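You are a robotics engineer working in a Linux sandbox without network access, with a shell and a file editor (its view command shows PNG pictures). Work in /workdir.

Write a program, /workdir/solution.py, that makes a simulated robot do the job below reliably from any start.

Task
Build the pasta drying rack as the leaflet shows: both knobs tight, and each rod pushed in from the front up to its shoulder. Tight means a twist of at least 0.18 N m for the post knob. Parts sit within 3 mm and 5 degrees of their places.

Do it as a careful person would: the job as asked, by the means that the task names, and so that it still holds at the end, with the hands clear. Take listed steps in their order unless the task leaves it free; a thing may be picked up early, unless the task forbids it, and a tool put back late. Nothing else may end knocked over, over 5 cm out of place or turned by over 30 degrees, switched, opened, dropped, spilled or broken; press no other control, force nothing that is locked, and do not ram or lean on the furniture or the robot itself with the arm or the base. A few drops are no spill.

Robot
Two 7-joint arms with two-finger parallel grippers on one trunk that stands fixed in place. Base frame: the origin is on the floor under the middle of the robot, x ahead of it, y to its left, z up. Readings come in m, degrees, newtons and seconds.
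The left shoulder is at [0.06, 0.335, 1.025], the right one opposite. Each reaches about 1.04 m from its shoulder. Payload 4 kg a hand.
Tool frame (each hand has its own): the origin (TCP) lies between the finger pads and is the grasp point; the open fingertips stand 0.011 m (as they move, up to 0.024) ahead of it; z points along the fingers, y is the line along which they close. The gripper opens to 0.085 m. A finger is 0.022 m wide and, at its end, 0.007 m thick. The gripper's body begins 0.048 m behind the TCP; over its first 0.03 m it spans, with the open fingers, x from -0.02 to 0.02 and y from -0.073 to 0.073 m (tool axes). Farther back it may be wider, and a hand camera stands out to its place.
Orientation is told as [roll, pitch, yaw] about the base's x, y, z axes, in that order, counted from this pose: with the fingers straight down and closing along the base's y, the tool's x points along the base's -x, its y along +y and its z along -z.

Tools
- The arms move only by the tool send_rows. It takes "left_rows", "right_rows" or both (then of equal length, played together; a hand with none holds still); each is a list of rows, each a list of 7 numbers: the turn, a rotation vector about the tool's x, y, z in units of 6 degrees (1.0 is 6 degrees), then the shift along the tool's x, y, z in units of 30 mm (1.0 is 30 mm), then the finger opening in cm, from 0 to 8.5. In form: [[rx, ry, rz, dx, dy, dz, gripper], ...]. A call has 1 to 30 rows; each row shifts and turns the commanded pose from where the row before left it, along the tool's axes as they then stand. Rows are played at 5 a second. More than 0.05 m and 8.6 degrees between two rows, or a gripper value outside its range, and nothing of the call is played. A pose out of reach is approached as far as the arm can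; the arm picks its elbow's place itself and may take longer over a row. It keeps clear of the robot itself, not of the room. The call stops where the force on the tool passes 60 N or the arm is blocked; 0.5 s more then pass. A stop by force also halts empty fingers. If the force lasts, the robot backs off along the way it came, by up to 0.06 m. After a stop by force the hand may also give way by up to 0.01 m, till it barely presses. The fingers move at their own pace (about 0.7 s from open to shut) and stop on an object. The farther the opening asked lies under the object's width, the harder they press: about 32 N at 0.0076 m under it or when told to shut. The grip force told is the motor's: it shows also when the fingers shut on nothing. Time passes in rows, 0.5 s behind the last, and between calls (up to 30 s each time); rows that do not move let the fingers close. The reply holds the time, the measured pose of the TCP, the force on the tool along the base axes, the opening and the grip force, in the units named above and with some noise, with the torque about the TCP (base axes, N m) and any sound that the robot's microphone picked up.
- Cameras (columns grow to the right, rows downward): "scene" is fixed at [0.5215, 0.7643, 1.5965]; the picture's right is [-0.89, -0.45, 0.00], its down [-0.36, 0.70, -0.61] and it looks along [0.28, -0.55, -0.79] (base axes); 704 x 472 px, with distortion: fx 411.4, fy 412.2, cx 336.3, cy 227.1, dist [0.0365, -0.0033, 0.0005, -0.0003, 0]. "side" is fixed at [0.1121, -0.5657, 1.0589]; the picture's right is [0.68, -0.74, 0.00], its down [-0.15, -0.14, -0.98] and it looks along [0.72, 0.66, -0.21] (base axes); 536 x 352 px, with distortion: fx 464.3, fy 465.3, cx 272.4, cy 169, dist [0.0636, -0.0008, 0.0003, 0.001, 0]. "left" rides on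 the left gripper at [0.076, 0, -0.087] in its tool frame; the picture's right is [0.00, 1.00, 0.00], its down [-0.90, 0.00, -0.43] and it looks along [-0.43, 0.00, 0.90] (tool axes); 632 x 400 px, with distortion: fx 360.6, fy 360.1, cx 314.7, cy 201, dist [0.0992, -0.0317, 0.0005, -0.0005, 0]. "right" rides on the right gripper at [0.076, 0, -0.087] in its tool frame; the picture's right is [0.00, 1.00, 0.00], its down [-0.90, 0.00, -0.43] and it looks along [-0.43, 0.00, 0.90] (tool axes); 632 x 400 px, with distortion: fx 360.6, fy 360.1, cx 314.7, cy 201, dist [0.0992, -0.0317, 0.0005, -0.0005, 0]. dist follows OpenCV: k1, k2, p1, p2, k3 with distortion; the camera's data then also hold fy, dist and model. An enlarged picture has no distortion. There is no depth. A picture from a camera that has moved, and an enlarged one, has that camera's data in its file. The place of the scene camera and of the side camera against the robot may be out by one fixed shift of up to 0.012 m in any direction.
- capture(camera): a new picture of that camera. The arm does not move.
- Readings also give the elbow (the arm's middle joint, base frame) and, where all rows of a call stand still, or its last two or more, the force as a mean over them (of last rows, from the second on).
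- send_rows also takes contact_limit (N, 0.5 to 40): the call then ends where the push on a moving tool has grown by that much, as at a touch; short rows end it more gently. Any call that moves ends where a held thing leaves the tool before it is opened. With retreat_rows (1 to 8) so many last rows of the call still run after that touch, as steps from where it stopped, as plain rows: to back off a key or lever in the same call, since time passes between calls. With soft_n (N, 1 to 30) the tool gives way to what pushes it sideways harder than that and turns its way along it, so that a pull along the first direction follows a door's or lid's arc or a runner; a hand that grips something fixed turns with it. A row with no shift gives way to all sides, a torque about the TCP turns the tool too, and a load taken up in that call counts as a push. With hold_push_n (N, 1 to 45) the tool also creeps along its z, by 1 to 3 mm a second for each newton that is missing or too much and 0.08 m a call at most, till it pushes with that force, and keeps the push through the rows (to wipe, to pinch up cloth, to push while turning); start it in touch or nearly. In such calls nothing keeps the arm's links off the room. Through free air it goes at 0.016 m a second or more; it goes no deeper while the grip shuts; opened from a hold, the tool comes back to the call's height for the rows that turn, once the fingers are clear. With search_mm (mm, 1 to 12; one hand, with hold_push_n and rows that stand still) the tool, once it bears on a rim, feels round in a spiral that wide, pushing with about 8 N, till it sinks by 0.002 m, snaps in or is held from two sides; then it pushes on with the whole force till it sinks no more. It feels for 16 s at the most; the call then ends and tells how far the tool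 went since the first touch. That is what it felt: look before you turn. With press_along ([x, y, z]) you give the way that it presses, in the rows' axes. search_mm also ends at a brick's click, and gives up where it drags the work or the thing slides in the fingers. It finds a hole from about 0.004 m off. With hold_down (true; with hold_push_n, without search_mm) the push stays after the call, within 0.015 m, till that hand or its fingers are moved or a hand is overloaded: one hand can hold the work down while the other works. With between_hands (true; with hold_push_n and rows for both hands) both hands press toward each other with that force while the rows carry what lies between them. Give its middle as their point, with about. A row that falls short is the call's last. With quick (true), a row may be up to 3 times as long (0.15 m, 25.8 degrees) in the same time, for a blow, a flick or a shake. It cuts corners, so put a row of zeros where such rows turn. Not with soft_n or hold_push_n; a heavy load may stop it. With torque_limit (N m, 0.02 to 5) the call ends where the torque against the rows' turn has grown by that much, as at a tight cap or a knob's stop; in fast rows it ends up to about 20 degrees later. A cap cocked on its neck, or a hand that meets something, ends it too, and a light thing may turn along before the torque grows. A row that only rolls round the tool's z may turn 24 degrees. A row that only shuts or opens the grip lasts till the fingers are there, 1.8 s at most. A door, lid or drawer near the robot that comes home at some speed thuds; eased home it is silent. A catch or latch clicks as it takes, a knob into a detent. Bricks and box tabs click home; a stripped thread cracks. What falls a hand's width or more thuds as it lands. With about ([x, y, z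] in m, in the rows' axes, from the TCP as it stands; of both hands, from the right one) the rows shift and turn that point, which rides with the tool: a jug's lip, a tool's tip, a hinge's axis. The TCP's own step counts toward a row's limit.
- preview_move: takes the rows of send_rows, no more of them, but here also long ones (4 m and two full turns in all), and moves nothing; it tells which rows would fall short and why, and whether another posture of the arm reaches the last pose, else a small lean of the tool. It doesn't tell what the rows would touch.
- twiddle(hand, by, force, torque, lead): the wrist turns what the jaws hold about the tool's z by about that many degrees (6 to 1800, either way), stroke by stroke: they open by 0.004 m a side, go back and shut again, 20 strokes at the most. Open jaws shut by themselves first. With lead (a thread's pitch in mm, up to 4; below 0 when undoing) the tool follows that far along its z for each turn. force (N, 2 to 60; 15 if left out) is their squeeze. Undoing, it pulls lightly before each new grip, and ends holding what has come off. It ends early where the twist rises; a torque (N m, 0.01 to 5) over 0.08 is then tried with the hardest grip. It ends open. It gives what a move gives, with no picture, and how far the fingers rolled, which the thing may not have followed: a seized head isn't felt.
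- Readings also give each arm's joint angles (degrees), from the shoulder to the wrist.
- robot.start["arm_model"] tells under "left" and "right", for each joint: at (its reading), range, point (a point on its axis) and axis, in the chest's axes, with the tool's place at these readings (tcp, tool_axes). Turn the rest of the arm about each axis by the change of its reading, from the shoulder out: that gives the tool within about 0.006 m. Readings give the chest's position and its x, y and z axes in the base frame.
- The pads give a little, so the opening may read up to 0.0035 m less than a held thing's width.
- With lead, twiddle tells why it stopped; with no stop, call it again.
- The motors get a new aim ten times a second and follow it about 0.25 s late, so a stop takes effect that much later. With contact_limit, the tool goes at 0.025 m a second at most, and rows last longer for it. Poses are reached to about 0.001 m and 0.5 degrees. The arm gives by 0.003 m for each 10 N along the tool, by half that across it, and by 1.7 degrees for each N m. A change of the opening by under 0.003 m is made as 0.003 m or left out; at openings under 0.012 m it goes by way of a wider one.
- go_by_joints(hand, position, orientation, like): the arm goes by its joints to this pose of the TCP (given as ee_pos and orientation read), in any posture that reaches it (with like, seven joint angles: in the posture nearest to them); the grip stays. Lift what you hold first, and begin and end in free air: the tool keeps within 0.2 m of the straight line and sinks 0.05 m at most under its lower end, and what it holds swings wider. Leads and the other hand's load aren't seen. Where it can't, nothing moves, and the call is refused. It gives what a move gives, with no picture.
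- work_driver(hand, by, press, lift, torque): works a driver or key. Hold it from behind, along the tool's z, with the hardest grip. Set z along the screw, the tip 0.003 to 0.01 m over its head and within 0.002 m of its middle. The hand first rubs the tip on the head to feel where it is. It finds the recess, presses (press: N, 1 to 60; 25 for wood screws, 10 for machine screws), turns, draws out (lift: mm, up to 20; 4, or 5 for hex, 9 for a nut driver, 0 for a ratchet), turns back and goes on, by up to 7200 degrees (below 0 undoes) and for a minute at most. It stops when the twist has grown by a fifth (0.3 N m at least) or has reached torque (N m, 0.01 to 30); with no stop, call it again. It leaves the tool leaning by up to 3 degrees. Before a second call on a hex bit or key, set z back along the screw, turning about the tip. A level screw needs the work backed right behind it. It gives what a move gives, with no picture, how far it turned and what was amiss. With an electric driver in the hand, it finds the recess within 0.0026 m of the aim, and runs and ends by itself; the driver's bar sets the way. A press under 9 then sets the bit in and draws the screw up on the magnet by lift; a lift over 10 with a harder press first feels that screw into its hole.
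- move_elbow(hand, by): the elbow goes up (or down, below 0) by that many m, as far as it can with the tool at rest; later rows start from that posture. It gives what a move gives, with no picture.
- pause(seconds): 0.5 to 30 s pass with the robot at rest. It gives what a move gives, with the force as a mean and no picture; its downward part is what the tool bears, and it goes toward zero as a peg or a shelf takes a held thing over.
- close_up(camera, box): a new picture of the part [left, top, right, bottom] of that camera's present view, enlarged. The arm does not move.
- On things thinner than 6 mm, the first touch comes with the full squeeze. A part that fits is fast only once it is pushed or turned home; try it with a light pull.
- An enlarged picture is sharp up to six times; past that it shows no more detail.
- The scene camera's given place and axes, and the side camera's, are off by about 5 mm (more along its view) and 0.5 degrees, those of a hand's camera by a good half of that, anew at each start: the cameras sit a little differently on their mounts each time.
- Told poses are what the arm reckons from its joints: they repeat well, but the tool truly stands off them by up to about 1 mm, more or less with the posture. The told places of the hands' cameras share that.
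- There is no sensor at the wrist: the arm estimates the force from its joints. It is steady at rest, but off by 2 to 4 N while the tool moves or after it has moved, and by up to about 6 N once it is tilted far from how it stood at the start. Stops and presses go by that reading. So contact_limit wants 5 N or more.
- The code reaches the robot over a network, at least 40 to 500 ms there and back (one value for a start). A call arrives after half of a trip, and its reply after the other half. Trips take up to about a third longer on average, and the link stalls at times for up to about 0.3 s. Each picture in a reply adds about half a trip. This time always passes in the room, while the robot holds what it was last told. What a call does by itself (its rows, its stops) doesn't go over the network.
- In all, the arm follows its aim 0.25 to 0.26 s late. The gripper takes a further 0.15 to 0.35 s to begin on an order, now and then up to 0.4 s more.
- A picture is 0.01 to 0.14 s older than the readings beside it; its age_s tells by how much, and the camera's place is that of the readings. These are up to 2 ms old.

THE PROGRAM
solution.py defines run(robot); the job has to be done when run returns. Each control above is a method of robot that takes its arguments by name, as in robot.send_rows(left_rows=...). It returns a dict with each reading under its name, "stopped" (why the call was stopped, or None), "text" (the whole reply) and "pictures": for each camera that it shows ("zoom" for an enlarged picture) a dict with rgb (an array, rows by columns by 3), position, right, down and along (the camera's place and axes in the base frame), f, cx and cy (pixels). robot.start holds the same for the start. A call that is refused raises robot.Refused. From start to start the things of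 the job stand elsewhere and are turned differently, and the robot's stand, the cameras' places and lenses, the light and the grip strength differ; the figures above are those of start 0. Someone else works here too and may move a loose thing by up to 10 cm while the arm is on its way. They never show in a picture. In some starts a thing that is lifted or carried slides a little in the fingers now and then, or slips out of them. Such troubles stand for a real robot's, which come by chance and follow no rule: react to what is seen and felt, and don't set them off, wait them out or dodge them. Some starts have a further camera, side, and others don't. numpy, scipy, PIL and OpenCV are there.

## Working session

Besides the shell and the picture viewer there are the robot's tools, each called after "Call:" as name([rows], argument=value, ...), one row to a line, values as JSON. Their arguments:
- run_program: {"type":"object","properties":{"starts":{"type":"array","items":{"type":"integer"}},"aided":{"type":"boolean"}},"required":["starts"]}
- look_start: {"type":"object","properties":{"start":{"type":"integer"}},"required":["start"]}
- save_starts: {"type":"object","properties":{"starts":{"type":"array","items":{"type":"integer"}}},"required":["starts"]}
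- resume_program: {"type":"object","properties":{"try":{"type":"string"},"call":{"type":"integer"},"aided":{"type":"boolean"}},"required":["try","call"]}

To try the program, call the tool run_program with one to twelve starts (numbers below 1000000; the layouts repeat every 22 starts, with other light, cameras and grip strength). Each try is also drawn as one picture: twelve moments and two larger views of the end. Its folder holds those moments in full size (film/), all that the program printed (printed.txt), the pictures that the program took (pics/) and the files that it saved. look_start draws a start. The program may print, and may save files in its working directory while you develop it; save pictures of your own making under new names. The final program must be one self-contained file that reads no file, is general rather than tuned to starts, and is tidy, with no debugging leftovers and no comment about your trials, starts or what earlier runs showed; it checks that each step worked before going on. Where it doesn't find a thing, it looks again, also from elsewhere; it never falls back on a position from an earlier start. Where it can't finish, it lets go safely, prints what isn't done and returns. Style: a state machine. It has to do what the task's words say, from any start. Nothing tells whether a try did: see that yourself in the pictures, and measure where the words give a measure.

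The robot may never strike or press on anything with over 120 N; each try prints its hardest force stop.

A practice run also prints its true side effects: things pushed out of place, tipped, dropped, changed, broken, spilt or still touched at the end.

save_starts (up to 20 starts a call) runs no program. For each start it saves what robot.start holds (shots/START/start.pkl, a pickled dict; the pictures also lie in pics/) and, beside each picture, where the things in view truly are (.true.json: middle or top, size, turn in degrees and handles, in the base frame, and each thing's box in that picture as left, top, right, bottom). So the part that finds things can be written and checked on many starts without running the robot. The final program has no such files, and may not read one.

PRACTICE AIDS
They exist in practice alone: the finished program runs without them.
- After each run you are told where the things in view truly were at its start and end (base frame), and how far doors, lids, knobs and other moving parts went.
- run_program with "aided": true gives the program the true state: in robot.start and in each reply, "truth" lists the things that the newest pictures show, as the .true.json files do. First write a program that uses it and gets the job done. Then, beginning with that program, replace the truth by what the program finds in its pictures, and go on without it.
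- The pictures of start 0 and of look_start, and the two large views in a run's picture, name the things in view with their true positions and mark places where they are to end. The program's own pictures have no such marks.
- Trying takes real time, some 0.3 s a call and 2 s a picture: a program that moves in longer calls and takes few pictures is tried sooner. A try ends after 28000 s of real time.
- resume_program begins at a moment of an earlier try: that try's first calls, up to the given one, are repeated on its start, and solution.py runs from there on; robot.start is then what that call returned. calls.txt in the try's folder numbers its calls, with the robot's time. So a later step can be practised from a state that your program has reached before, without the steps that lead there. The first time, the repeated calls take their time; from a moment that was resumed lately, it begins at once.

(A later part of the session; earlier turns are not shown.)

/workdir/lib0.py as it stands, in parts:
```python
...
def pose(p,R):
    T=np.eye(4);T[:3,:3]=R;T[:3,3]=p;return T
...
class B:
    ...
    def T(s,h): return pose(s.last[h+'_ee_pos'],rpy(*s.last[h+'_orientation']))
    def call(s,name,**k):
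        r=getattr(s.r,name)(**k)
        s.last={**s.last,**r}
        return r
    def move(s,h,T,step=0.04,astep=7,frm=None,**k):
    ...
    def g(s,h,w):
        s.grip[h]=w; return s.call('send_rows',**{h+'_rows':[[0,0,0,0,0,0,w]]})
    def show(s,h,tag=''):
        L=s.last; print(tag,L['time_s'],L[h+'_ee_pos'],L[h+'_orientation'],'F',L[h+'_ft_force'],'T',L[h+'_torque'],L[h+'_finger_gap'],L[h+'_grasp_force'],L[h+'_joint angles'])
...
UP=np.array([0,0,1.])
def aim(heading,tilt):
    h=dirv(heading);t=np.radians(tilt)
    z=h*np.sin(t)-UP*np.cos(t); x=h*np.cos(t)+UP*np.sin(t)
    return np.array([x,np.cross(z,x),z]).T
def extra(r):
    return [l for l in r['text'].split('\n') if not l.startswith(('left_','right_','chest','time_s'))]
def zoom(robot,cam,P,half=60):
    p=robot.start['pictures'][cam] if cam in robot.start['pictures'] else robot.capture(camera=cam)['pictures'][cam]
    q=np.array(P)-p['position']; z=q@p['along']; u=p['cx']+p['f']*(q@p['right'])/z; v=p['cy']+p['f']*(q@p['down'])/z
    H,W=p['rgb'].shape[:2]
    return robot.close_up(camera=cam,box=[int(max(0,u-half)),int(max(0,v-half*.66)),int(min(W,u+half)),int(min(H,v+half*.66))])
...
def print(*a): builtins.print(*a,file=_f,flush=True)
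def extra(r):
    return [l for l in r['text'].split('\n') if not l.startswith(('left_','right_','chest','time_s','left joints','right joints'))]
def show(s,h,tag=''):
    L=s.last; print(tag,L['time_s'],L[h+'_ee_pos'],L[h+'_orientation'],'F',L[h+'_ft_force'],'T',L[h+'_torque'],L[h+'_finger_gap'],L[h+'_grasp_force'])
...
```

```bash
cd /workdir && cut -c1-190 runs/015_start8/log.txt | grep -v '^\[\]' | grep -v back | sed 's/the twist at the wrist//' | head -120
```

```text
settle 0.8/0.34 0.9/0.35
shut 356.3 [0.5062, 0.0236, 0.7705] [0.1, 49.9, -125.2] F [0.1, -1.4, 0.0] T [0.22, -0.42, 0.02] 0.0291 24.2
 358.9 [0.5096, 0.0291, 1.0611] [0.2, 50.1, -124.8] F [-0.4, -0.5, -1.1] T [0.21, -0.56, -0.14] 0.0291 25.4
settle 0.9/0.39 0.8/0.47
 362.4 [0.6535, -0.1553, 1.0334] [-0.7, 50.0, -125.4] F [-0.6, -1.0, 0.7] T [0.08, -0.28, -0.17] 0.0291 24.8
[ 0.65774163 -0.15048834  0.999     ] [-39.1, 42.6, -62.9, 93.2, -0.1, 27.8, 51.5]
 363.9 [0.6538, -0.1551, 1.0304] [-0.7, 50.0, -125.4] F [-1.9, -0.7, 2.0] T [-0.09, -0.36, -0.11] 0.0291 25.0
 365.2 [0.6541, -0.1553, 1.0272] [-0.7, 50.0, -125.4] F [-0.3, -1.5, 1.8] T [0.02, -0.25, 0.25] 0.0291 24.8
 366.4 [0.654, -0.1555, 1.0262] [-0.4, 49.9, -125.2] F [-0.7, -2.4, 2.8] T [0.3, -0.38, 0.28] 0.0291 24.5
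     [('rack post', [0.657, -0.15, 0.874], -95.0, 0), ('post knob', [0.658, -0.15, 1.013], 5.0, 0)]
0 cw 370.2 [0.6517, -0.147, 1.0261] [0.3, 49.5, 155.6] F [1.3, 0.9, 0.3] T [0.45, -0.23, -0.25] 0.0291 25.0
     [('rack post', [0.658, -0.15, 0.874], -99.0, 0), ('post knob', [0.658, -0.15, 1.013], -75.0, 0)]
  shut 376.8 [0.6538, -0.1552, 1.0259] [-0.4, 49.6, -125.3] F [0.6, -1.2, 1.7] T [0.03, -0.09, 0.1] 0.0291 24.9
1 cw 380.2 [0.6507, -0.1472, 1.0257] [-0.1, 49.7, 154.9] F [0.5, 0.8, 0.9] T [0.41, -0.18, -0.28] 0.0291 24.9
  shut 386.9 [0.6537, -0.1549, 1.0259] [-0.5, 49.6, -125.2] F [0.1, 0.0, 2.0] T [-0.02, -0.32, -0.11] 0.0291 24.6
2 cw 392.2 [0.651, -0.1472, 1.0255] [-0.1, 49.6, 155.3] F [1.8, 0.1, 0.5] T [0.36, 0.09, -0.24] 0.0291 24.5
  shut 398.8 [0.654, -0.1546, 1.0257] [-0.5, 49.8, -125.4] F [-1.4, 1.4, 0.8] T [-0.19, -0.56, -0.21] 0.0291 24.6
3 cw 399.8 [0.6538, -0.1547, 1.0256] [-0.4, 49.6, -129.3] F [0.3, -1.3, -0.8] T [0.23, -0.62, -0.15] 0.0291 24.8
['stopped in row 2 (right hand): the torque grew by the amount asked; the commanded pose is now the measured one']
     [('rack post', [0.657, -0.15, 0.874], -93.0, 0), ('post knob', [0.658, -0.15, 1.012], 124.0, 0)]
  shut 405.6 [0.6544, -0.155, 1.0261] [-0.5, 49.9, -125.5] F [0.8, -0.4, 0.8] T [-0.03, -0.11, 0.15] 0.0296 24.8
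4 cw 409.1 [0.6526, -0.1475, 1.0258] [-0.2, 49.5, 154.6] F [0.0, 0.6, -0.5] T [0.23, -0.24, -0.37] 0.0296 24.9
  shut 415.0 [0.6543, -0.1557, 1.0258] [-0.5, 49.9, -125.8] F [-0.1, 0.4, 1.1] T [-0.05, -0.16, -0.04] 0.0296 24.4
5 cw 416.3 [0.6538, -0.1546, 1.0257] [-0.6, 49.9, -141.7] F [-1.1, -1.0, 0.3] T [-0.19, -0.39, -0.26] 0.0296 24.7
['stopped in row 4 (right hand): the torque grew by the amount asked; the commanded pose is now the measured one']
     [('rack post', [0.658, -0.15, 0.874], -93.0, 0), ('post knob', [0.659, -0.15, 1.012], 28.0, 0)]
  shut 422.2 [0.6552, -0.1557, 1.0261] [-0.8, 49.9, -125.6] F [-1.0, 0.7, 1.0] T [-0.16, -0.38, -0.08] 0.0291 25.0
6 cw 426.1 [0.6527, -0.1474, 1.026] [-0.1, 49.5, 154.8] F [-0.6, -0.2, -0.4] T [0.3, -0.06, -0.19] 0.0291 24.4
  shut 433.0 [0.6548, -0.1547, 1.0258] [-0.4, 50.1, -125.4] F [1.4, 0.2, 0.0] T [0.17, -0.12, 0.17] 0.0291 25.1
7 cw 436.4 [0.6526, -0.1476, 1.0257] [-0.1, 49.6, 154.7] F [1.1, -1.9, -1.0] T [0.22, -0.05, -0.36] 0.0291 24.3
  shut 444.2 [0.6554, -0.1547, 1.0258] [-0.7, 49.9, -125.4] F [0.4, 0.2, 1.7] T [-0.15, -0.23, -0.03] 0.0296 24.9
8 cw 447.6 [0.6529, -0.1476, 1.0256] [-0.2, 49.6, 154.9] F [0.1, 0.5, -0.5] T [0.2, -0.26, -0.61] 0.0296 24.4
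  shut 454.2 [0.6556, -0.1551, 1.0252] [-0.3, 49.9, -125.5] F [-0.3, -1.1, 0.7] T [0.01, -0.35, 0.18] 0.0296 24.9
9 cw 458.4 [0.6536, -0.1478, 1.0251] [-0.1, 49.5, 154.8] F [2.3, 2.7, 0.1] T [-0.05, 0.0, -0.7] 0.0296 24.7
  shut 465.5 [0.6553, -0.1542, 1.0248] [-0.6, 49.8, -125.4] F [0.9, -1.1, 1.1] T [0.04, -0.2, 0.23] 0.0296 24.9
10 cw 468.9 [0.6524, -0.1474, 1.025] [-0.2, 49.7, 154.7] F [0.6, -1.0, 0.7] T [0.33, -0.02, -0.29] 0.0296 24.6
     [('rack post', [0.657, -0.15, 0.874], -98.0, 0), ('post knob', [0.657, -0.149, 1.011], -9.0, 0)]
  shut 477.5 [0.6548, -0.1551, 1.0254] [-0.6, 49.7, -125.7] F [1.1, 0.7, -0.1] T [0.04, -0.23, 0.14] 0.0296 24.7
11 cw 480.9 [0.6524, -0.1469, 1.0249] [-0.1, 49.6, 154.8] F [-0.2, -1.8, 1.5] T [0.39, -0.08, -0.18] 0.0296 24.7
  shut 488.1 [0.6549, -0.155, 1.0257] [-0.6, 49.9, -125.8] F [-0.5, 0.2, 1.2] T [0.13, -0.26, -0.03] 0.0296 24.9
12 cw 493.4 [0.6533, -0.1472, 1.0256] [0.3, 49.7, 155.0] F [0.7, -1.8, 1.4] T [0.39, 0.05, 0.0] 0.0296 25.0
  shut 499.9 [0.6554, -0.1549, 1.0258] [-0.5, 49.8, -125.1] F [-0.7, 1.7, 0.7] T [-0.21, -0.37, -0.17] 0.0296 24.9
13 cw 501.1 [0.6554, -0.1547, 1.0258] [-0.4, 49.7, -133.4] F [-0.6, 0.7, 0.0] T [-0.18, -0.61, -0.16] 0.0296 24.4
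['stopped in row 3 (right hand): the torque grew by the amount asked; the commanded pose is now the measured one']
     [('rack post', [0.658, -0.151, 0.874], -94.0, 0), ('post knob', [0.659, -0.151, 1.01], -177.0, 0)]
  shut 507.1 [0.6556, -0.1548, 1.0255] [-0.4, 49.7, -125.8] F [-0.5, 0.8, -0.3] T [0.02, -0.39, -0.2] 0.0289 24.8
14 cw 511.8 [0.6534, -0.1478, 1.0254] [0.1, 49.7, 154.7] F [0.1, -1.2, -1.0] T [0.13, -0.24, -0.27] 0.0289 25.1
  shut 518.4 [0.6559, -0.1552, 1.0259] [-0.6, 49.8, -125.2] F [-0.1, 2.8, 1.0] T [-0.28, 0.0, -0.13] 0.0291 25.0
15 cw 519.7 [0.6551, -0.1536, 1.0257] [-0.4, 49.7, -139.1] F [2.0, 0.4, 0.2] T [-0.05, -0.14, -0.09] 0.0291 24.8
['stopped in row 3 (right hand): the torque grew by the amount asked; the commanded pose is now the measured one']
     [('rack post', [0.658, -0.15, 0.874], -95.0, 0), ('post knob', [0.659, -0.15, 1.01], 90.0, 0)]
  shut 526.3 [0.6564, -0.1549, 1.0258] [-0.5, 49.8, -125.6] F [-0.2, 1.3, 0.1] T [-0.1, -0.28, -0.12] 0.0296 25.2
16 cw 527.6 [0.6561, -0.1543, 1.0257] [-0.3, 49.8, -136.8] F [0.2, -0.5, 0.2] T [-0.13, -0.26, -0.1] 0.0296 24.3
['stopped in row 3 (right hand): the torque grew by the amount asked; the commanded pose is now the measured one']
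     [('rack post', [0.659, -0.15, 0.874], -94.0, 1), ('post knob', [0.66, -0.15, 1.01], 78.0, 1)]
  shut 533.3 [0.6572, -0.1542, 1.0259] [-0.4, 49.8, -125.3] F [-0.1, 0.7, 0.8] T [-0.07, -0.33, 0.08] 0.0291 24.8
17 cw 536.8 [0.6553, -0.1474, 1.0263] [0.1, 49.4, 154.9] F [-1.0, -1.2, 0.3] T [0.11, -0.23, -0.19] 0.0291 24.9
  shut 543.1 [0.6574, -0.1548, 1.0259] [-0.7, 49.8, -125.5] F [-1.0, 0.2, 0.2] T [0.17, -0.33, -0.01] 0.0296 25.2
18 cw 547.0 [0.655, -0.1472, 1.026] [0.1, 49.7, 155.2] F [1.7, -0.2, -1.1] T [0.14, -0.11, -0.34] 0.0291 24.6
  shut 553.5 [0.6575, -0.1549, 1.0256] [-0.6, 49.6, -125.4] F [-0.3, -0.2, 0.5] T [-0.05, -0.37, 0.16] 0.0296 24.9
19 cw 556.9 [0.655, -0.1473, 1.0262] [0.2, 49.6, 155.2] F [1.3, 0.4, 0.1] T [0.18, -0.16, -0.39] 0.0296 24.7
  shut 563.0 [0.6578, -0.1544, 1.0258] [-0.8, 49.8, -125.5] F [-0.4, 0.1, 2.0] T [-0.06, -0.14, -0.01] 0.0296 24.8
20 cw 567.4 [0.6548, -0.1472, 1.0257] [0.3, 49.5, 155.4] F [2.2, -2.2, -0.1] T [0.2, 0.04, -0.38] 0.0296 24.8
     [('rack post', [0.658, -0.15, 0.874], -98.0, 0), ('post knob', [0.659, -0.149, 1.008], 122.0, 0)]
  shut 573.7 [0.658, -0.1542, 1.0262] [-0.9, 49.9, -125.5] F [0.3, 0.4, 1.2] T [-0.08, -0.26, 0.07] 0.0296 24.7
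21 cw 577.3 [0.655, -0.1475, 1.0267] [0.3, 49.6, 155.3] F [0.1, -0.7, 1.2] T [0.23, -0.09, -0.36] 0.0296 24.6
  shut 583.4 [0.6572, -0.1546, 1.0259] [-0.6, 49.8, -125.4] F [-0.7, -1.5, 0.9] T [0.1, -0.2, 0.12] 0.0296 25.2
22 cw 586.8 [0.6547, -0.1471, 1.0264] [0.3, 49.8, 155.3] F [0.7, 0.1, 0.8] T [0.25, 0.05, -0.44] 0.0296 25.2
  shut 593.4 [0.6571, -0.1546, 1.0259] [-0.2, 49.9, -124.7] F [0.5, 0.1, 1.9] T [0.03, -0.13, 0.05] 0.0296 24.6
23 cw 597.6 [0.655, -0.1471, 1.0255] [0.4, 49.5, 155.9] F [1.3, -2.0, 0.2] T [0.32, -0.18, -0.27] 0.0296 24.9
  shut 604.9 [0.6569, -0.1548, 1.0256] [-0.6, 49.8, -125.6] F [0.7, 1.4, 1.0] T [-0.06, -0.14, 0.02] 0.0296 25.4
24 cw 608.3 [0.6556, -0.1468, 1.0263] [0.6, 49.5, 155.4] F [1.3, -0.5, -2.3] T [0.11, -0.19, -0.42] 0.0296 24.8
  shut 614.6 [0.6574, -0.155, 1.0262] [-0.6, 49.5, -125.1] F [-0.1, 0.3, 1.3] T [-0.09, -0.21, 0.12] 0.0296 25.1
25 cw 618.0 [0.6545, -0.1475, 1.0257] [0.2, 49.6, 155.3] F [0.2, -1.3, 1.4] T [0.13, 0.11, -0.32] 0.0291 24.9
     [('rack post', [0.659, -0.15, 0.874], -98.0, 1), ('post knob', [0.66, -0.15, 1.007], 82.0, 1)]
  shut 625.6 [0.6573, -0.1545, 1.0254] [-0.6, 49.8, -125.5] F [0.7, 2.0, 1.1] T [-0.14, -0.12, 0.0] 0.0291 24.4
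26 cw 629.6 [0.6554, -0.147, 1.025] [0.5, 49.6, 155.6] F [-0.2, 0.0, 0.3] T [0.14, -0.02, -0.43] 0.0291 25.0
  shut 635.9 [0.6577, -0.1544, 1.0254] [-0.6, 49.5, -125.6] F [-1.8, 0.9, 1.3] T [-0.07, -0.33, -0.04] 0.0289 24.1
27 cw 639.8 [0.6548, -0.1477, 1.0253] [0.3, 49.5, 155.1] F [0.6, 0.0, -0.4] T [0.04, -0.16, -0.56] 0.0289 25.7
  shut 646.0 [0.6576, -0.1544, 1.0254] [-0.2, 49.7, -124.8] F [-0.4, -0.5, 1.6] T [0.02, -0.11, 0.01] 0.0291 24.5
28 cw 649.7 [0.655, -0.1467, 1.0259] [0.5, 49.8, 155.9] F [2.4, -1.0, 0.7] T [0.18, 0.12, -0.37] 0.0291 24.8
  shut 655.9 [0.6576, -0.1542, 1.0252] [-0.4, 49.7, -125.1] F [-0.2, -1.2, 1.2] T [0.11, -0.28, 0.18] 0.0296 25.1
29 cw 659.2 [0.6548, -0.1474, 1.0252] [0.3, 49.7, 155.2] F [1.1, 0.2, 0.3] T [0.21, 0.1, -0.62] 0.0291 24.9
  shut 665.3 [0.6572, -0.1548, 1.0251] [-0.5, 49.5, -125.2] F [-0.5, 0.7, 1.6] T [-0.13, -0.19, -0.12] 0.0296 25.2
30 cw 666.3 [0.6577, -0.155, 1.025] [-0.6, 49.4, -128.2] F [0.5, -0.5, 2.1] T [-0.25, -0.19, 0.11] 0.0296 24.7
['stopped in row 2 (right hand): the torque grew by the amount asked; the commanded pose is now the measured one']
     [('rack post', [0.659, -0.15, 0.874], -92.0, 1), ('post knob', [0.661, -0.15, 1.006], 123.0, 1)]
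  shut 673.1 [0.658, -0.1548, 1.026] [-0.6, 49.4, -125.7] F [0.3, 0.5, 0.6] T [0.18, -0.23, -0.03] 0.0296 24.6
31 cw 677.2 [0.6559, -0.1471, 1.0266] [0.8, 49.2, 155.0] F [0.2, -0.7, 2.4] T [0.16, 0.13, -0.47] 0.0296 24.9
  shut 684.0 [0.6584, -0.1547, 1.0264] [-1.0, 49.4, -125.0] F [-0.4, 1.1, 1.5] T [-0.02, -0.3, 0.22] 0.0296 24.5
     [('rack post', [0.658, -0.15, 0.874], -98.0, 0), ('post knob', [0.658, -0.15, 1.006], 43.0, 0)]
```

```bash
cd /workdir && tail -3 runs/015_start8/calls.txt && cp lib0.py solution.py && cat >> solution.py <<'E'
def run(robot):
    b=B(robot);L='right';b.grip[L]=5
    s=np.array([0.658,-0.15,0.999])
    def look():
        r=zoom(robot,'side',s,30)
        print('    ',[(t['centre'],t['yaw'],t['tilt']) for t in r['truth'] if 'post' in t['name'] and t['centre'][1]<0])
    R=aim(55,50);ax=R.T@UP
    T0=pose(s+0.017*UP-0.008*R[:,2],R)
    for i in range(5):
        b.move(L,T0);b.g(L,2.75);r=b.call('pause',seconds=0.6);print('start',r[L+'_torque'],r[L+'_grasp_force'])
        for k in range(10):
            r=b.call('send_rows',right_rows=[[*(-ax*4/6),0,0,0,b.grip[L]]]*2,about=[0,0,0.008]);e=extra(r);t=r[L+'_torque'][2]
            r=b.call('pause',seconds=0.6);print(i,k,t,r[L+'_torque'],r[L+'_ft_force'],r[L+'_orientation'][2],r[L+'_finger_gap'],r[L+'_grasp_force'],e)
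            if k%3==0:look()
        b.g(L,4.2);r=b.call('pause',seconds=0.6);print('open',r[L+'_torque']);look()
E
```

```text
281 685.3 s send_rows
282 685.4 s capture
283 685.6 s close_up
```

Call:
resume_program(try="015_start8", call=281, aided=true)

```text
start 8: the program ran to its end; ended at 859 s after 175 calls; force stops 0; side effects: none; picture: runs/016_start8/film.png
truly, at the start (base frame, m): pasta rack foot middle [0.67, -0.011, 0.755], turned -95.0 degrees; rack post middle [0.622, 0.309, 0.752], turned -84.0 degrees; rack post middle [0.559, 0.384, 0.752], turned -93.0 degrees; cross beam middle [0.612, 0.251, 0.754], turned 0.0 degrees; drying rod middle [0.524, -0.234, 0.764], turned -90.0 degrees; drying rod middle [0.525, -0.27, 0.764], turned -90.0 degrees; drying rod middle [0.525, -0.306, 0.764], turned -90.0 degrees; drying rod middle [0.525, -0.342, 0.764], turned -90.0 degrees; drying rod middle [0.525, -0.378, 0.764], turned -90.0 degrees; drying rod middle [0.594, -0.526, 0.747], turned 140.0 degrees; post knob middle [0.549, 0.13, 0.757], turned -117.0 degrees; post knob middle [0.51, 0.029, 0.757], turned 5.0 degrees; rod rest middle [0.52, -0.323, 0.752], turned -90.0 degrees; leaflet middle [0.921, 0.059, 0.873], turned -99.0 degrees
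truly, at the end (base frame, m): pasta rack foot middle [0.67, -0.011, 0.755], turned -95.0 degrees; rack post middle [0.682, 0.129, 0.874], turned -98.0 degrees; rack post middle [0.657, -0.15, 0.874], turned -99.0 degrees; cross beam middle [0.669, -0.011, 0.974], turned -95.0 degrees; drying rod middle [0.524, -0.234, 0.764], turned -90.0 degrees; drying rod middle [0.525, -0.27, 0.764], turned -90.0 degrees; drying rod middle [0.525, -0.306, 0.764], turned -90.0 degrees; drying rod middle [0.525, -0.342, 0.764], turned -90.0 degrees; drying rod middle [0.525, -0.378, 0.764], turned -90.0 degrees; drying rod middle [0.594, -0.526, 0.747], turned 140.0 degrees; post knob middle [0.682, 0.129, 1.005], turned -132.0 degrees; post knob middle [0.657, -0.15, 1.006], turned -20.0 degrees; rod rest middle [0.52, -0.323, 0.752], turned -90.0 degrees; leaflet middle [0.921, 0.059, 0.873], turned -99.0 degrees
```

```bash
cd /workdir && cut -c1-190 $(ls -d runs/* | tail -1)/log.txt
```

```text
start [-0.09, 0.02, -0.01] 17.6
0 0 0.1 [0.2, -0.23, 0.08] [0.6, -1.0, 0.5] -133.1 0.0296 17.9 []
     [([0.658, -0.15, 0.874], -99.0, 0), ([0.658, -0.15, 1.006], 35.0, 0)]
0 1 -0.34 [-0.14, -0.17, -0.35] [0.9, 1.3, 0.6] -140.9 0.0296 18.1 []
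0 2 -0.12 [0.13, -0.43, -0.16] [-0.5, -0.6, 0.0] -149.2 0.0296 18.4 []
0 3 0.01 [0.25, -0.07, -0.01] [1.2, 0.6, 1.2] -157.1 0.0296 17.8 []
     [([0.658, -0.15, 0.874], -99.0, 0), ([0.658, -0.15, 1.005], 11.0, 0)]
0 4 -0.16 [-0.01, 0.08, -0.21] [1.3, 1.1, 1.5] -165.0 0.0296 17.8 []
0 5 -0.14 [-0.06, -0.08, -0.2] [0.7, 0.0, 1.2] -173.1 0.0296 17.2 []
0 6 -0.07 [-0.26, -0.23, -0.51] [2.4, 0.9, -0.8] 179.0 0.0289 23.6 []
     [([0.657, -0.15, 0.874], -99.0, 0), ([0.657, -0.15, 1.006], -1.0, 0)]
0 7 -0.19 [0.4, -0.08, -0.35] [1.3, -1.0, -0.1] 171.1 0.0291 24.6 []
0 8 0.0 [0.17, -0.02, -0.15] [0.9, -1.5, -0.1] 163.5 0.0291 24.8 []
0 9 -0.12 [0.06, 0.05, -0.21] [2.5, -1.9, 0.4] 155.2 0.0296 25.2 []
     [([0.657, -0.15, 0.874], -99.0, 0), ([0.657, -0.15, 1.006], -14.0, 0)]
open [0.17, -0.04, -0.27]
     [([0.657, -0.15, 0.874], -99.0, 0), ([0.657, -0.15, 1.006], -14.0, 0)]
start [-0.27, -0.04, 0.0] 18.1
1 0 0.13 [-0.11, -0.31, 0.18] [-0.1, 1.4, 3.0] -132.6 0.0296 18.2 []
     [([0.658, -0.15, 0.873], -99.0, 0), ([0.658, -0.15, 1.005], -14.0, 0)]
1 1 0.08 [0.02, -0.01, -0.26] [1.4, 2.2, -0.4] -141.0 0.0291 24.1 []
1 2 0.04 [0.18, -0.29, -0.18] [1.9, 3.6, 0.0] -148.8 0.0296 24.4 []
1 3 -0.21 [-0.04, -0.17, -0.28] [2.2, 3.2, -0.2] -156.9 0.0296 25.2 []
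     [([0.657, -0.15, 0.874], -99.0, 0), ([0.657, -0.15, 1.005], -15.0, 0)]
1 4 -0.04 [0.01, 0.1, -0.09] [1.3, 2.5, 1.1] -165.3 0.0291 24.5 []
1 5 0.06 [-0.25, -0.01, -0.39] [0.0, 2.5, 1.0] -173.0 0.0291 24.7 []
1 6 -0.09 [0.37, -0.49, -0.11] [0.6, 0.8, -1.0] 179.1 0.0296 24.8 []
     [([0.658, -0.15, 0.874], -99.0, 0), ([0.658, -0.15, 1.006], -15.0, 0)]
1 7 -0.28 [-0.16, -0.4, -0.38] [1.0, 2.1, -0.2] 170.7 0.0296 24.4 []
1 8 -0.03 [0.13, 0.22, -0.1] [2.0, -1.1, 1.0] 163.2 0.0291 24.0 []
1 9 -0.28 [0.24, -0.4, -0.38] [2.8, -1.5, -1.0] 155.2 0.0296 24.7 []
     [([0.657, -0.15, 0.874], -99.0, 0), ([0.657, -0.15, 1.006], -16.0, 0)]
open [0.26, -0.08, -0.54]
     [([0.657, -0.15, 0.874], -99.0, 0), ([0.657, -0.15, 1.005], -16.0, 0)]
start [-0.02, -0.22, -0.17] 17.4
2 0 0.26 [-0.24, -0.2, 0.25] [1.1, 1.0, 0.7] -132.5 0.0296 18.4 []
     [([0.657, -0.15, 0.874], -99.0, 0), ([0.657, -0.15, 1.005], -16.0, 0)]
2 1 -0.01 [0.33, -0.18, -0.11] [1.2, 1.9, 0.7] -140.4 0.0291 17.3 []
2 2 -0.02 [-0.14, -0.23, 0.04] [-1.0, 0.8, 1.2] -148.1 0.0291 24.8 []
2 3 0.13 [0.06, -0.06, 0.0] [3.1, 1.7, 1.1] -156.3 0.0296 25.1 []
     [([0.657, -0.15, 0.874], -99.0, 0), ([0.657, -0.15, 1.005], -16.0, 0)]
2 4 -0.12 [-0.01, -0.5, -0.33] [2.5, 2.2, -0.2] -164.5 0.0296 24.8 []
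2 5 0.19 [-0.03, -0.26, -0.23] [2.4, -0.2, -0.6] -172.8 0.0291 23.6 []
2 6 -0.15 [-0.01, 0.01, -0.45] [1.2, -0.1, 0.5] 179.5 0.0296 24.7 []
     [([0.657, -0.15, 0.874], -99.0, 0), ([0.657, -0.15, 1.005], -17.0, 0)]
2 7 -0.1 [-0.17, -0.35, -0.16] [1.9, 0.4, -0.1] 171.2 0.0296 24.6 []
2 8 -0.15 [0.23, -0.03, -0.21] [-0.1, 0.1, 0.4] 163.2 0.0289 24.1 []
2 9 -0.18 [0.19, -0.24, -0.31] [1.7, -1.1, -0.2] 155.7 0.0296 25.1 []
     [([0.657, -0.15, 0.874], -99.0, 0), ([0.657, -0.15, 1.005], -17.0, 0)]
open [0.23, -0.22, -0.39]
     [([0.657, -0.15, 0.874], -99.0, 0), ([0.657, -0.15, 1.005], -17.0, 0)]
start [0.01, -0.18, -0.15] 17.4
3 0 0.27 [0.06, -0.28, 0.26] [1.8, 2.3, 1.6] -132.9 0.0296 18.6 []
     [([0.657, -0.15, 0.874], -99.0, 0), ([0.657, -0.15, 1.005], -17.0, 0)]
3 1 -0.04 [0.12, -0.11, -0.06] [0.6, 0.9, 0.5] -141.1 0.0296 17.3 []
3 2 0.16 [0.05, -0.05, 0.23] [2.2, 0.8, 0.7] -148.7 0.0291 24.5 []
3 3 0.21 [-0.13, -0.05, 0.1] [3.0, 1.0, 0.8] -156.4 0.0296 24.6 []
     [([0.657, -0.15, 0.874], -99.0, 0), ([0.657, -0.15, 1.005], -18.0, 0)]
3 4 0.12 [-0.02, -0.28, -0.04] [1.1, -1.6, -0.6] -164.9 0.0296 24.7 []
3 5 0.06 [0.14, 0.06, -0.22] [0.4, -1.1, 1.4] -172.6 0.0289 24.0 []
3 6 0.09 [-0.1, -0.04, -0.31] [1.6, -0.3, 1.5] 179.2 0.0296 24.1 []
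     [([0.657, -0.15, 0.874], -99.0, 0), ([0.656, -0.15, 1.006], -18.0, 0)]
3 7 -0.33 [-0.19, -0.03, -0.43] [2.5, 0.7, 1.1] 171.1 0.0296 25.1 []
3 8 -0.19 [0.32, -0.24, -0.32] [1.6, -1.5, 0.7] 163.3 0.0291 24.3 []
3 9 -0.12 [-0.05, -0.25, -0.19] [2.2, -1.7, 0.8] 155.5 0.0296 25.2 []
     [([0.657, -0.15, 0.874], -99.0, 0), ([0.657, -0.15, 1.006], -19.0, 0)]
open [0.29, -0.07, -0.32]
     [([0.657, -0.15, 0.874], -99.0, 0), ([0.657, -0.15, 1.006], -19.0, 0)]
start [0.29, -0.06, 0.0] 17.5
4 0 0.15 [0.37, -0.22, 0.02] [0.4, 2.2, 1.4] -133.0 0.0296 18.8 []
     [([0.657, -0.15, 0.874], -99.0, 0), ([0.657, -0.15, 1.005], -19.0, 0)]
4 1 0.04 [-0.03, -0.09, -0.01] [1.7, 0.9, 0.4] -140.8 0.0296 17.4 []
4 2 0.04 [0.18, -0.14, -0.27] [0.9, 0.0, 0.5] -148.9 0.0291 24.9 []
4 3 0.01 [0.08, 0.08, -0.06] [1.3, 1.9, 0.9] -156.5 0.0296 25.3 []
     [([0.657, -0.15, 0.874], -99.0, 0), ([0.657, -0.15, 1.005], -19.0, 0)]
4 4 -0.07 [0.14, -0.31, -0.13] [0.6, 2.3, 0.3] -164.9 0.0296 25.0 []
4 5 -0.02 [0.57, -0.04, -0.07] [1.7, -1.7, 1.0] -172.9 0.0291 24.5 []
4 6 -0.16 [-0.03, -0.37, -0.19] [2.5, 1.2, 0.4] 179.0 0.0296 25.1 []
     [([0.657, -0.15, 0.874], -99.0, 0), ([0.656, -0.15, 1.006], -19.0, 0)]
4 7 -0.1 [0.42, -0.09, -0.25] [1.9, -1.8, 1.2] 170.9 0.0296 24.1 []
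4 8 -0.25 [-0.01, -0.16, -0.26] [1.1, -1.0, 1.0] 162.7 0.0291 24.2 []
4 9 -0.11 [0.01, -0.09, -0.16] [1.7, -1.6, -0.2] 155.0 0.0291 24.6 []
     [([0.657, -0.15, 0.874], -99.0, 0), ([0.657, -0.15, 1.006], -20.0, 0)]
open [0.22, -0.2, -0.16]
     [([0.657, -0.15, 0.874], -99.0, 0), ([0.657, -0.15, 1.006], -20.0, 0)]
```

```bash
cd /workdir && tail -13 runs/008_start8/log.txt | cut -c1-200; cp lib0.py solution.py && cat >> solution.py <<'E'
def run(robot):
    b=B(robot);L='left';b.grip[L]=5
    s=np.array([0.682,0.129,0.999])
    def look():
        r=zoom(robot,'side',s,30)
        print('    ',[(t['centre'],t['yaw'],t['tilt']) for t in r['truth'] if 'post' in t['name'] and t['centre'][1]>0.1 and t['centre'][2]>.8])
    look()
    for tq in (None,None,0.09,0.12,0.15,0.18,0.22,0.26,0.3,0.35,0.4,0.5,0.7,1.0):
        r=b.call('twiddle',hand=L,by=1800 if tq is None else 120,force=15,lead=1.25,**({'torque':tq} if tq else {}));b.show(L,f'tw {tq}');print(extra(r));look()
    b.g(L,0)
    for i in range(6):
        r=b.call('send_rows',left_rows=[[0,0,1,0,0,0,0]]*2);b.show(L);print(extra(r))
        for k in range(3): b.call('pause',seconds=0.5);b.show(L,'   p')
    look()
E
```

```text
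    post knob [0.681, 0.129, 1.013] -114.0 0 {}
tw 210.1 [0.6826, 0.1273, 1.0312] [-0.6, 0.2, -159.9] F [-0.4, -0.2, -0.1] T [0.01, -0.06, 0.05] 0.0439 0.1
['fingers rolled: 1000.0', 'strokes: 6'] None
    post knob [0.682, 0.128, 1.01] -32.0 0 {}
tw 270.1 [0.6836, 0.1273, 1.0287] [0.4, 0.4, -160.3] F [-0.3, 0.7, -1.5] T [-0.2, -0.06, -0.02] 0.0439 0.1
['fingers rolled: 720.0', 'strokes: 5'] None
    post knob [0.682, 0.128, 1.007] -32.0 0 {}
tw 324.0 [0.682, 0.1295, 1.0278] [0.3, -0.9, -26.0] F [0.6, -1.0, -0.1] T [0.02, -0.02, 0.04] 0.0439 0.0
['fingers rolled: 450.0', 'strokes: 5', 'stopped: the twist at the wrist rose to the torque asked for'] the twist at the wrist rose to the torque asked for
    post knob [0.682, 0.129, 1.005] -129.0 0 {}
tw 336.8 [0.6821, 0.1297, 1.0276] [0.2, -0.9, -30.9] F [-0.5, -0.1, 0.4] T [-0.03, -0.01, 0.05] 0.0432 0.1
['fingers rolled: 2.0', 'strokes: 2', 'stopped: the twist at the wrist rose to the torque asked for'] the twist at the wrist rose to the torque asked for
    post knob [0.682, 0.129, 1.005] -131.0 0 {}
```

Call:
resume_program(try="008_start8", call=107, aided=true)

```text
start 8: the program ran to its end; ended at 563 s after 71 calls; force stops 0; side effects: pr knob0 is still touched; picture: runs/017_start8/film.png
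truly, at the start (base frame, m): pasta rack foot middle [0.67, -0.011, 0.755], turned -95.0 degrees; rack post middle [0.622, 0.309, 0.752], turned -84.0 degrees; rack post middle [0.559, 0.384, 0.752], turned -93.0 degrees; cross beam middle [0.612, 0.251, 0.754], turned 0.0 degrees; drying rod middle [0.524, -0.234, 0.764], turned -90.0 degrees; drying rod middle [0.525, -0.27, 0.764], turned -90.0 degrees; drying rod middle [0.525, -0.306, 0.764], turned -90.0 degrees; drying rod middle [0.525, -0.342, 0.764], turned -90.0 degrees; drying rod middle [0.525, -0.378, 0.764], turned -90.0 degrees; drying rod middle [0.594, -0.526, 0.747], turned 140.0 degrees; post knob middle [0.549, 0.13, 0.757], turned -117.0 degrees; post knob middle [0.51, 0.029, 0.757], turned 5.0 degrees; rod rest middle [0.52, -0.323, 0.752], turned -90.0 degrees; leaflet middle [0.921, 0.059, 0.873], turned -99.0 degrees
truly, at the end (base frame, m): pasta rack foot middle [0.67, -0.011, 0.755], turned -95.0 degrees; rack post middle [0.682, 0.128, 0.874], turned -99.0 degrees; rack post middle [0.657, -0.151, 0.874], turned -94.0 degrees; cross beam middle [0.669, -0.012, 0.974], turned -95.0 degrees; drying rod middle [0.524, -0.234, 0.764], turned -90.0 degrees; drying rod middle [0.525, -0.27, 0.764], turned -90.0 degrees; drying rod middle [0.525, -0.306, 0.764], turned -90.0 degrees; drying rod middle [0.525, -0.342, 0.764], turned -90.0 degrees; drying rod middle [0.525, -0.378, 0.764], turned -90.0 degrees; drying rod middle [0.594, -0.526, 0.747], turned 140.0 degrees; post knob middle [0.682, 0.128, 1.006], turned -139.0 degrees; post knob middle [0.51, 0.029, 0.757], turned 5.0 degrees; leaflet middle [0.921, 0.059, 0.873], turned -99.0 degrees; rod rest middle [0.52, -0.323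, 0.752], turned -90.0 degrees
```

```bash
cd /workdir && cut -c1-190 $(ls -d runs/* | tail -1)/log.txt
```

```text
     [([0.682, 0.129, 0.874], -99.0, 0), ([0.682, 0.128, 1.007], -34.0, 0)]
tw None 332.4 [0.6825, 0.1291, 1.0274] [-0.6, -0.5, 28.4] F [-0.7, 0.7, -1.9] T [-0.18, -0.16, 0.06] 0.0439 0.0
['fingers rolled: 457.0', 'strokes: 6', 'stopped: it turns too hard, or the strokes slip, at about 0.29 N m']
     [([0.682, 0.129, 0.873], -98.0, 0), ([0.682, 0.129, 1.005], -127.0, 0)]
tw None 352.0 [0.6822, 0.1294, 1.0273] [-0.3, -0.4, 5.6] F [1.2, -0.2, -0.9] T [-0.05, 0.05, 0.06] 0.0432 0.0
['fingers rolled: 24.0', 'strokes: 3', 'stopped: it turns too hard, or the strokes slip, at about 0.44 N m']
     [([0.682, 0.129, 0.873], -98.0, 0), ([0.682, 0.129, 1.005], -134.0, 0)]
tw 0.09 364.3 [0.6822, 0.1293, 1.0276] [-0.3, -0.4, 3.2] F [-0.5, -0.9, -0.9] T [0.02, -0.08, 0.02] 0.0445 0.1
['fingers rolled: 2.0', 'strokes: 2', 'stopped: the twist at the wrist rose to the torque asked for']
     [([0.682, 0.129, 0.873], -98.0, 0), ([0.682, 0.129, 1.005], -134.0, 0)]
tw 0.12 376.5 [0.6824, 0.1295, 1.0278] [-0.2, -0.4, 1.2] F [-0.4, -0.5, -1.5] T [-0.02, -0.13, 0.06] 0.0439 0.0
['fingers rolled: 2.0', 'strokes: 2', 'stopped: the twist at the wrist rose to the torque asked for']
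     [([0.682, 0.129, 0.873], -98.0, 0), ([0.682, 0.129, 1.005], -134.0, 0)]
tw 0.15 388.6 [0.6822, 0.1294, 1.0288] [-0.2, -0.4, -2.9] F [0.3, 0.7, -1.7] T [-0.26, 0.1, -0.06] 0.0439 0.1
['fingers rolled: 2.0', 'strokes: 2', 'stopped: the twist at the wrist rose to the torque asked for']
     [([0.682, 0.129, 0.873], -98.0, 0), ([0.682, 0.129, 1.005], -134.0, 0)]
tw 0.18 401.0 [0.6821, 0.1292, 1.0289] [-0.2, -0.4, -8.1] F [-0.2, 0.2, -1.4] T [-0.17, -0.15, 0.08] 0.0445 0.0
['fingers rolled: 2.0', 'strokes: 2', 'stopped: the twist at the wrist rose to the torque asked for']
     [([0.682, 0.129, 0.873], -98.0, 0), ([0.682, 0.129, 1.005], -134.0, 0)]
tw 0.22 413.7 [0.6822, 0.129, 1.0285] [0.0, -0.4, -13.1] F [-1.6, 0.6, -1.4] T [-0.11, -0.28, 0.23] 0.0432 0.0
['fingers rolled: 2.0', 'strokes: 2', 'stopped: the twist at the wrist rose to the torque asked for']
     [([0.682, 0.129, 0.873], -98.0, 0), ([0.682, 0.129, 1.005], -135.0, 0)]
tw 0.26 425.9 [0.6826, 0.1296, 1.0278] [0.1, -0.4, -20.3] F [0.3, -0.2, -1.6] T [0.05, 0.08, 0.12] 0.0445 0.0
['fingers rolled: 1.0', 'strokes: 2', 'stopped: the twist at the wrist rose to the torque asked for']
     [([0.682, 0.129, 0.873], -98.0, 0), ([0.682, 0.129, 1.005], -135.0, 0)]
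tw 0.3 439.1 [0.6826, 0.1297, 1.0278] [-0.1, -0.3, -35.1] F [-0.1, -0.1, 0.1] T [0.03, -0.05, 0.09] 0.0439 0.0
['fingers rolled: 2.0', 'strokes: 2', 'stopped: the twist at the wrist rose to the torque asked for']
     [([0.682, 0.129, 0.873], -98.0, 0), ([0.682, 0.129, 1.005], -135.0, 0)]
tw 0.35 451.5 [0.6829, 0.1295, 1.0277] [-0.2, -0.3, -40.5] F [-0.8, -1.3, -2.0] T [0.15, -0.06, 0.05] 0.0432 0.0
['fingers rolled: 2.0', 'strokes: 2', 'stopped: the twist at the wrist rose to the torque asked for']
     [([0.682, 0.129, 0.873], -98.0, 0), ([0.682, 0.129, 1.005], -135.0, 0)]
tw 0.4 467.3 [0.6826, 0.1294, 1.0276] [-0.2, -0.1, -89.2] F [-0.1, 0.7, -0.5] T [-0.14, -0.13, 0.04] 0.0445 0.0
['fingers rolled: 42.0', 'strokes: 2', 'stopped: the twist at the wrist rose to the torque asked for']
     [([0.682, 0.129, 0.873], -98.0, 0), ([0.682, 0.129, 1.005], -135.0, 0)]
tw 0.5 485.0 [0.6834, 0.1298, 1.0268] [-0.3, -0.3, -148.3] F [0.1, 0.1, -1.3] T [-0.14, 0.03, 0.08] 0.0432 0.1
['fingers rolled: 120.0', 'strokes: 2']
     [([0.682, 0.129, 0.873], -99.0, 0), ([0.682, 0.129, 1.005], -136.0, 0)]
tw 0.7 509.1 [0.6844, 0.1301, 1.0262] [-0.1, -0.1, -147.6] F [-1.2, -0.9, 0.0] T [0.07, -0.16, 0.0] 0.0445 0.0
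['fingers rolled: 120.0', 'strokes: 2']
     [([0.682, 0.129, 0.873], -99.0, 0), ([0.682, 0.129, 1.005], -137.0, 0)]
tw 1.0 532.2 [0.6855, 0.1298, 1.0266] [-0.4, -0.1, -146.9] F [0.7, -0.7, -3.0] T [0.06, 0.17, 0.16] 0.0445 0.1
['fingers rolled: 120.0', 'strokes: 2']
     [([0.682, 0.129, 0.873], -99.0, 0), ([0.682, 0.129, 1.005], -137.0, 0)]
 535.6 [0.6856, 0.1298, 1.0268] [-0.1, 0.0, -159.0] F [-0.4, 0.1, -1.8] T [-0.04, 0.05, 0.23] 0.0296 24.6
[]
   p 536.8 [0.6855, 0.1298, 1.0268] [-0.1, 0.0, -158.9] F [-0.3, 0.0, -1.8] T [-0.09, 0.08, 0.2] 0.0296 24.8
   p 537.9 [0.6855, 0.1298, 1.0268] [-0.1, 0.0, -159.0] F [0.0, -0.3, -1.8] T [-0.08, 0.13, 0.19] 0.0296 25.0
   p 539.0 [0.6855, 0.1298, 1.0268] [-0.1, 0.0, -159.0] F [-0.2, -0.4, -1.8] T [-0.05, 0.08, 0.19] 0.0296 24.5
 540.1 [0.6856, 0.13, 1.0267] [-0.1, 0.0, -170.4] F [0.3, -0.8, -2.2] T [0.07, 0.04, 0.45] 0.0296 24.8
[]
   p 541.2 [0.6856, 0.13, 1.0267] [-0.1, 0.0, -170.4] F [0.0, -1.0, -2.2] T [0.05, 0.02, 0.39] 0.0296 24.8
   p 542.4 [0.6856, 0.13, 1.0267] [-0.1, 0.0, -170.5] F [0.0, -1.2, -2.4] T [0.05, 0.02, 0.35] 0.0296 25.2
   p 543.5 [0.6856, 0.1299, 1.0267] [-0.1, 0.0, -170.5] F [-0.1, -1.2, -2.2] T [0.06, 0.01, 0.32] 0.0296 24.6
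 544.6 [0.6857, 0.1294, 1.0266] [0.0, 0.0, 177.2] F [0.3, -1.4, -0.7] T [0.04, 0.1, 0.3] 0.0296 24.8
[]
   p 545.7 [0.6857, 0.1294, 1.0266] [0.0, 0.0, 177.2] F [0.1, -1.3, -0.7] T [0.04, 0.07, 0.28] 0.0296 24.6
   p 546.9 [0.6857, 0.1294, 1.0266] [0.0, 0.0, 177.2] F [0.2, -1.4, -0.5] T [0.05, 0.1, 0.27] 0.0296 25.3
   p 548.0 [0.6857, 0.1294, 1.0266] [0.0, 0.0, 177.2] F [0.2, -1.3, -0.8] T [0.04, 0.09, 0.25] 0.0296 24.9
 550.0 [0.6859, 0.1287, 1.0267] [-0.4, -0.3, 168.4] F [-1.3, 0.2, 0.3] T [-0.07, -0.13, 0.31] 0.0291 24.4
[]
   p 551.1 [0.686, 0.1285, 1.0267] [-0.4, -0.3, 168.3] F [-1.5, 0.1, -0.2] T [-0.03, -0.17, 0.29] 0.0291 25.1
   p 552.3 [0.686, 0.1285, 1.0267] [-0.4, -0.3, 168.3] F [-1.3, 0.3, -0.3] T [-0.06, -0.13, 0.26] 0.0291 24.4
   p 553.4 [0.686, 0.1285, 1.0267] [-0.4, -0.3, 168.2] F [-1.4, 0.2, -0.3] T [-0.05, -0.16, 0.24] 0.0291 24.7
 555.0 [0.6864, 0.1282, 1.0267] [-0.3, -0.5, 168.1] F [-1.1, 2.2, -1.9] T [0.07, -0.25, 0.18] 0.0291 25.0
['left hand out of reach, approached as far as the arm can: row 1 (row 1: joint 5, 7 at its end (1 is at the shoulder); short by 0.001 m and 6.0 degrees)']
   p 556.2 [0.6866, 0.1282, 1.0265] [-0.3, -0.5, 168.1] F [-1.3, 2.8, -2.7] T [0.12, -0.26, 0.18] 0.0291 24.8
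   p 557.3 [0.6865, 0.128, 1.0267] [-0.3, -0.5, 168.0] F [-1.2, 2.8, -2.6] T [0.11, -0.26, 0.15] 0.0291 24.7
   p 558.5 [0.6865, 0.1279, 1.0268] [-0.3, -0.5, 168.0] F [-1.1, 2.6, -2.1] T [0.1, -0.24, 0.14] 0.0291 25.3
 559.3 [0.6864, 0.1279, 1.0269] [-0.3, -0.5, 167.9] F [-1.1, 3.2, -1.3] T [-0.12, -0.19, 0.21] 0.0291 24.3
['left hand out of reach, approached as far as the arm can: row 1 (row 1: joint 5, 7 at its end (1 is at the shoulder); short by 0.001 m and 6.0 degrees)']
   p 560.5 [0.6864, 0.1277, 1.027] [-0.3, -0.5, 167.9] F [-1.2, 3.4, -0.8] T [0.01, -0.21, 0.17] 0.0291 24.4
   p 561.6 [0.686, 0.1276, 1.0273] [-0.4, -0.5, 167.8] F [-1.2, 3.0, -0.2] T [-0.09, -0.2, 0.18] 0.0291 24.7
   p 562.8 [0.686, 0.1276, 1.0274] [-0.4, -0.5, 167.8] F [-0.9, 3.1, -0.2] T [0.03, -0.18, 0.15] 0.0291 24.6
     [([0.682, 0.128, 0.874], -99.0, 0), ([0.682, 0.128, 1.006], -139.0, 0)]
```

```bash
cd /workdir
tail -2 runs/016_start8/calls.txt; cp lib0.py solution.py && cat >> solution.py <<'E'
def run(robot):
    b=B(robot);L='right';b.grip[L]=4.2
    s=np.array([0.658,-0.15,0.999])
    def look():
        r=zoom(robot,'side',s,30)
        print('    ',[(t['centre'],t['yaw'],t['tilt']) for t in r['truth'] if 'post' in t['name'] and t['centre'][1]<0])
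    R=aim(45,50);ax=R.T@UP
    T0=pose(s+0.015*UP-0.008*R[:,2],R)
    print(b.last['right_joint angles'])
    def rot(d,n,still=0,**k): return b.call('send_rows',right_rows=[[*(-ax*d/n/6),0,0,0,b.grip[L]]]*n+[[0]*6+[b.grip[L]]]*still,about=[0,0,0.008],**k)
    def test():
        b.move(L,T0)
        for i in range(7):
            b.g(L,0);t0=b.call('pause',seconds=0.5)[L+'_torque'][2]
            t1=rot(7,7)[L+'_torque'][2]
            t2=b.call('pause',seconds=0.5)[L+'_torque'][2]
            t3=b.g(L,4.2)[L+'_torque'][2];t4=b.call('pause',seconds=0.5)[L+'_torque'][2]
            print(t0,t1,t2,t3,t4,' -> ',round(t1-t0,2),round(t1-t4,2),round(t2-t4,2))
        b.move(L,T0)
        for i in range(7):
            b.g(L,0);y=b.last[L+'_orientation'][2];r=rot(8,16,torque_limit=0.22);print('limit',bool(r['stopped']),round(y-r[L+'_orientation'][2],1));b.g(L,4.2)
        look()
    test()
    for i in range(2):
        b.g(L,4.2);b.move(L,T0);rot(70,9);b.g(L,0);rot(-70,9);look()
    b.g(L,4.2);test()
    T=b.T(L);T[2,3]+=0.06;b.move(L,T)
    for p,o,like in (([0.5,-0.35,1.1],[0,0,180],[0,25,0,80,0,80,0]),([0.5,-0.33,1.1],[0,0,180],[0,25,0,80,0,80,0]),([0.5,-0.2,1.1],[0,0,180],[0,25,0,80,0,80,0]),([0.5,-0.2,1.1],[0,0,90],[17,25,0,80,0,80,-90]),([0.5,-0.2,1.1],[0,0,90],[-30,25,-70,80,20,80,-90]),([0.6,-0.45,1.1],[0,90,180],[0,0,0,130,0,-40,0]),([0.6,-0.45,0.9],[0,0,180],[0,25,0,80,0,80,0])):
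        t=b.last['time_s'];q=np.array(b.last['right_joint angles'])
        try:
            r=b.call('go_by_joints',hand=L,position=p,orientation=o,like=like);print(round(r['time_s']-t,1),np.abs(q-r['right_joint angles']).max().round(),r['right_joint angles'],r['right_ee_pos'],r['right_orientation'],extra(r))
        except robot.Refused as e: print('refused',e)
E
```

```text
455 858.6 s capture
456 858.8 s close_up
```

Call:
resume_program(try="016_start8", call=351, aided=true)

```text
start 8: the program ran to its end; ended at 1015 s after 157 calls; force stops 0; side effects: none; picture: runs/018_start8/film.png
truly, at the start (base frame, m): pasta rack foot middle [0.67, -0.011, 0.755], turned -95.0 degrees; rack post middle [0.622, 0.309, 0.752], turned -84.0 degrees; rack post middle [0.559, 0.384, 0.752], turned -93.0 degrees; cross beam middle [0.612, 0.251, 0.754], turned 0.0 degrees; drying rod middle [0.524, -0.234, 0.764], turned -90.0 degrees; drying rod middle [0.525, -0.27, 0.764], turned -90.0 degrees; drying rod middle [0.525, -0.306, 0.764], turned -90.0 degrees; drying rod middle [0.525, -0.342, 0.764], turned -90.0 degrees; drying rod middle [0.525, -0.378, 0.764], turned -90.0 degrees; drying rod middle [0.594, -0.526, 0.747], turned 140.0 degrees; post knob middle [0.549, 0.13, 0.757], turned -117.0 degrees; post knob middle [0.51, 0.029, 0.757], turned 5.0 degrees; rod rest middle [0.52, -0.323, 0.752], turned -90.0 degrees; leaflet middle [0.921, 0.059, 0.873], turned -99.0 degrees
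truly, at the end (base frame, m): pasta rack foot middle [0.67, -0.011, 0.755], turned -95.0 degrees; rack post middle [0.682, 0.129, 0.873], turned -98.0 degrees; rack post middle [0.658, -0.15, 0.874], turned -99.0 degrees; cross beam middle [0.67, -0.011, 0.974], turned -95.0 degrees; drying rod middle [0.524, -0.234, 0.764], turned -90.0 degrees; drying rod middle [0.525, -0.27, 0.764], turned -90.0 degrees; drying rod middle [0.525, -0.306, 0.764], turned -90.0 degrees; drying rod middle [0.525, -0.342, 0.764], turned -90.0 degrees; drying rod middle [0.525, -0.378, 0.764], turned -90.0 degrees; drying rod middle [0.594, -0.526, 0.747], turned 140.0 degrees; post knob middle [0.682, 0.129, 1.005], turned -132.0 degrees; post knob middle [0.658, -0.15, 1.005], turned 1.0 degrees; rod rest middle [0.52, -0.323, 0.752], turned -90.0 degrees
```

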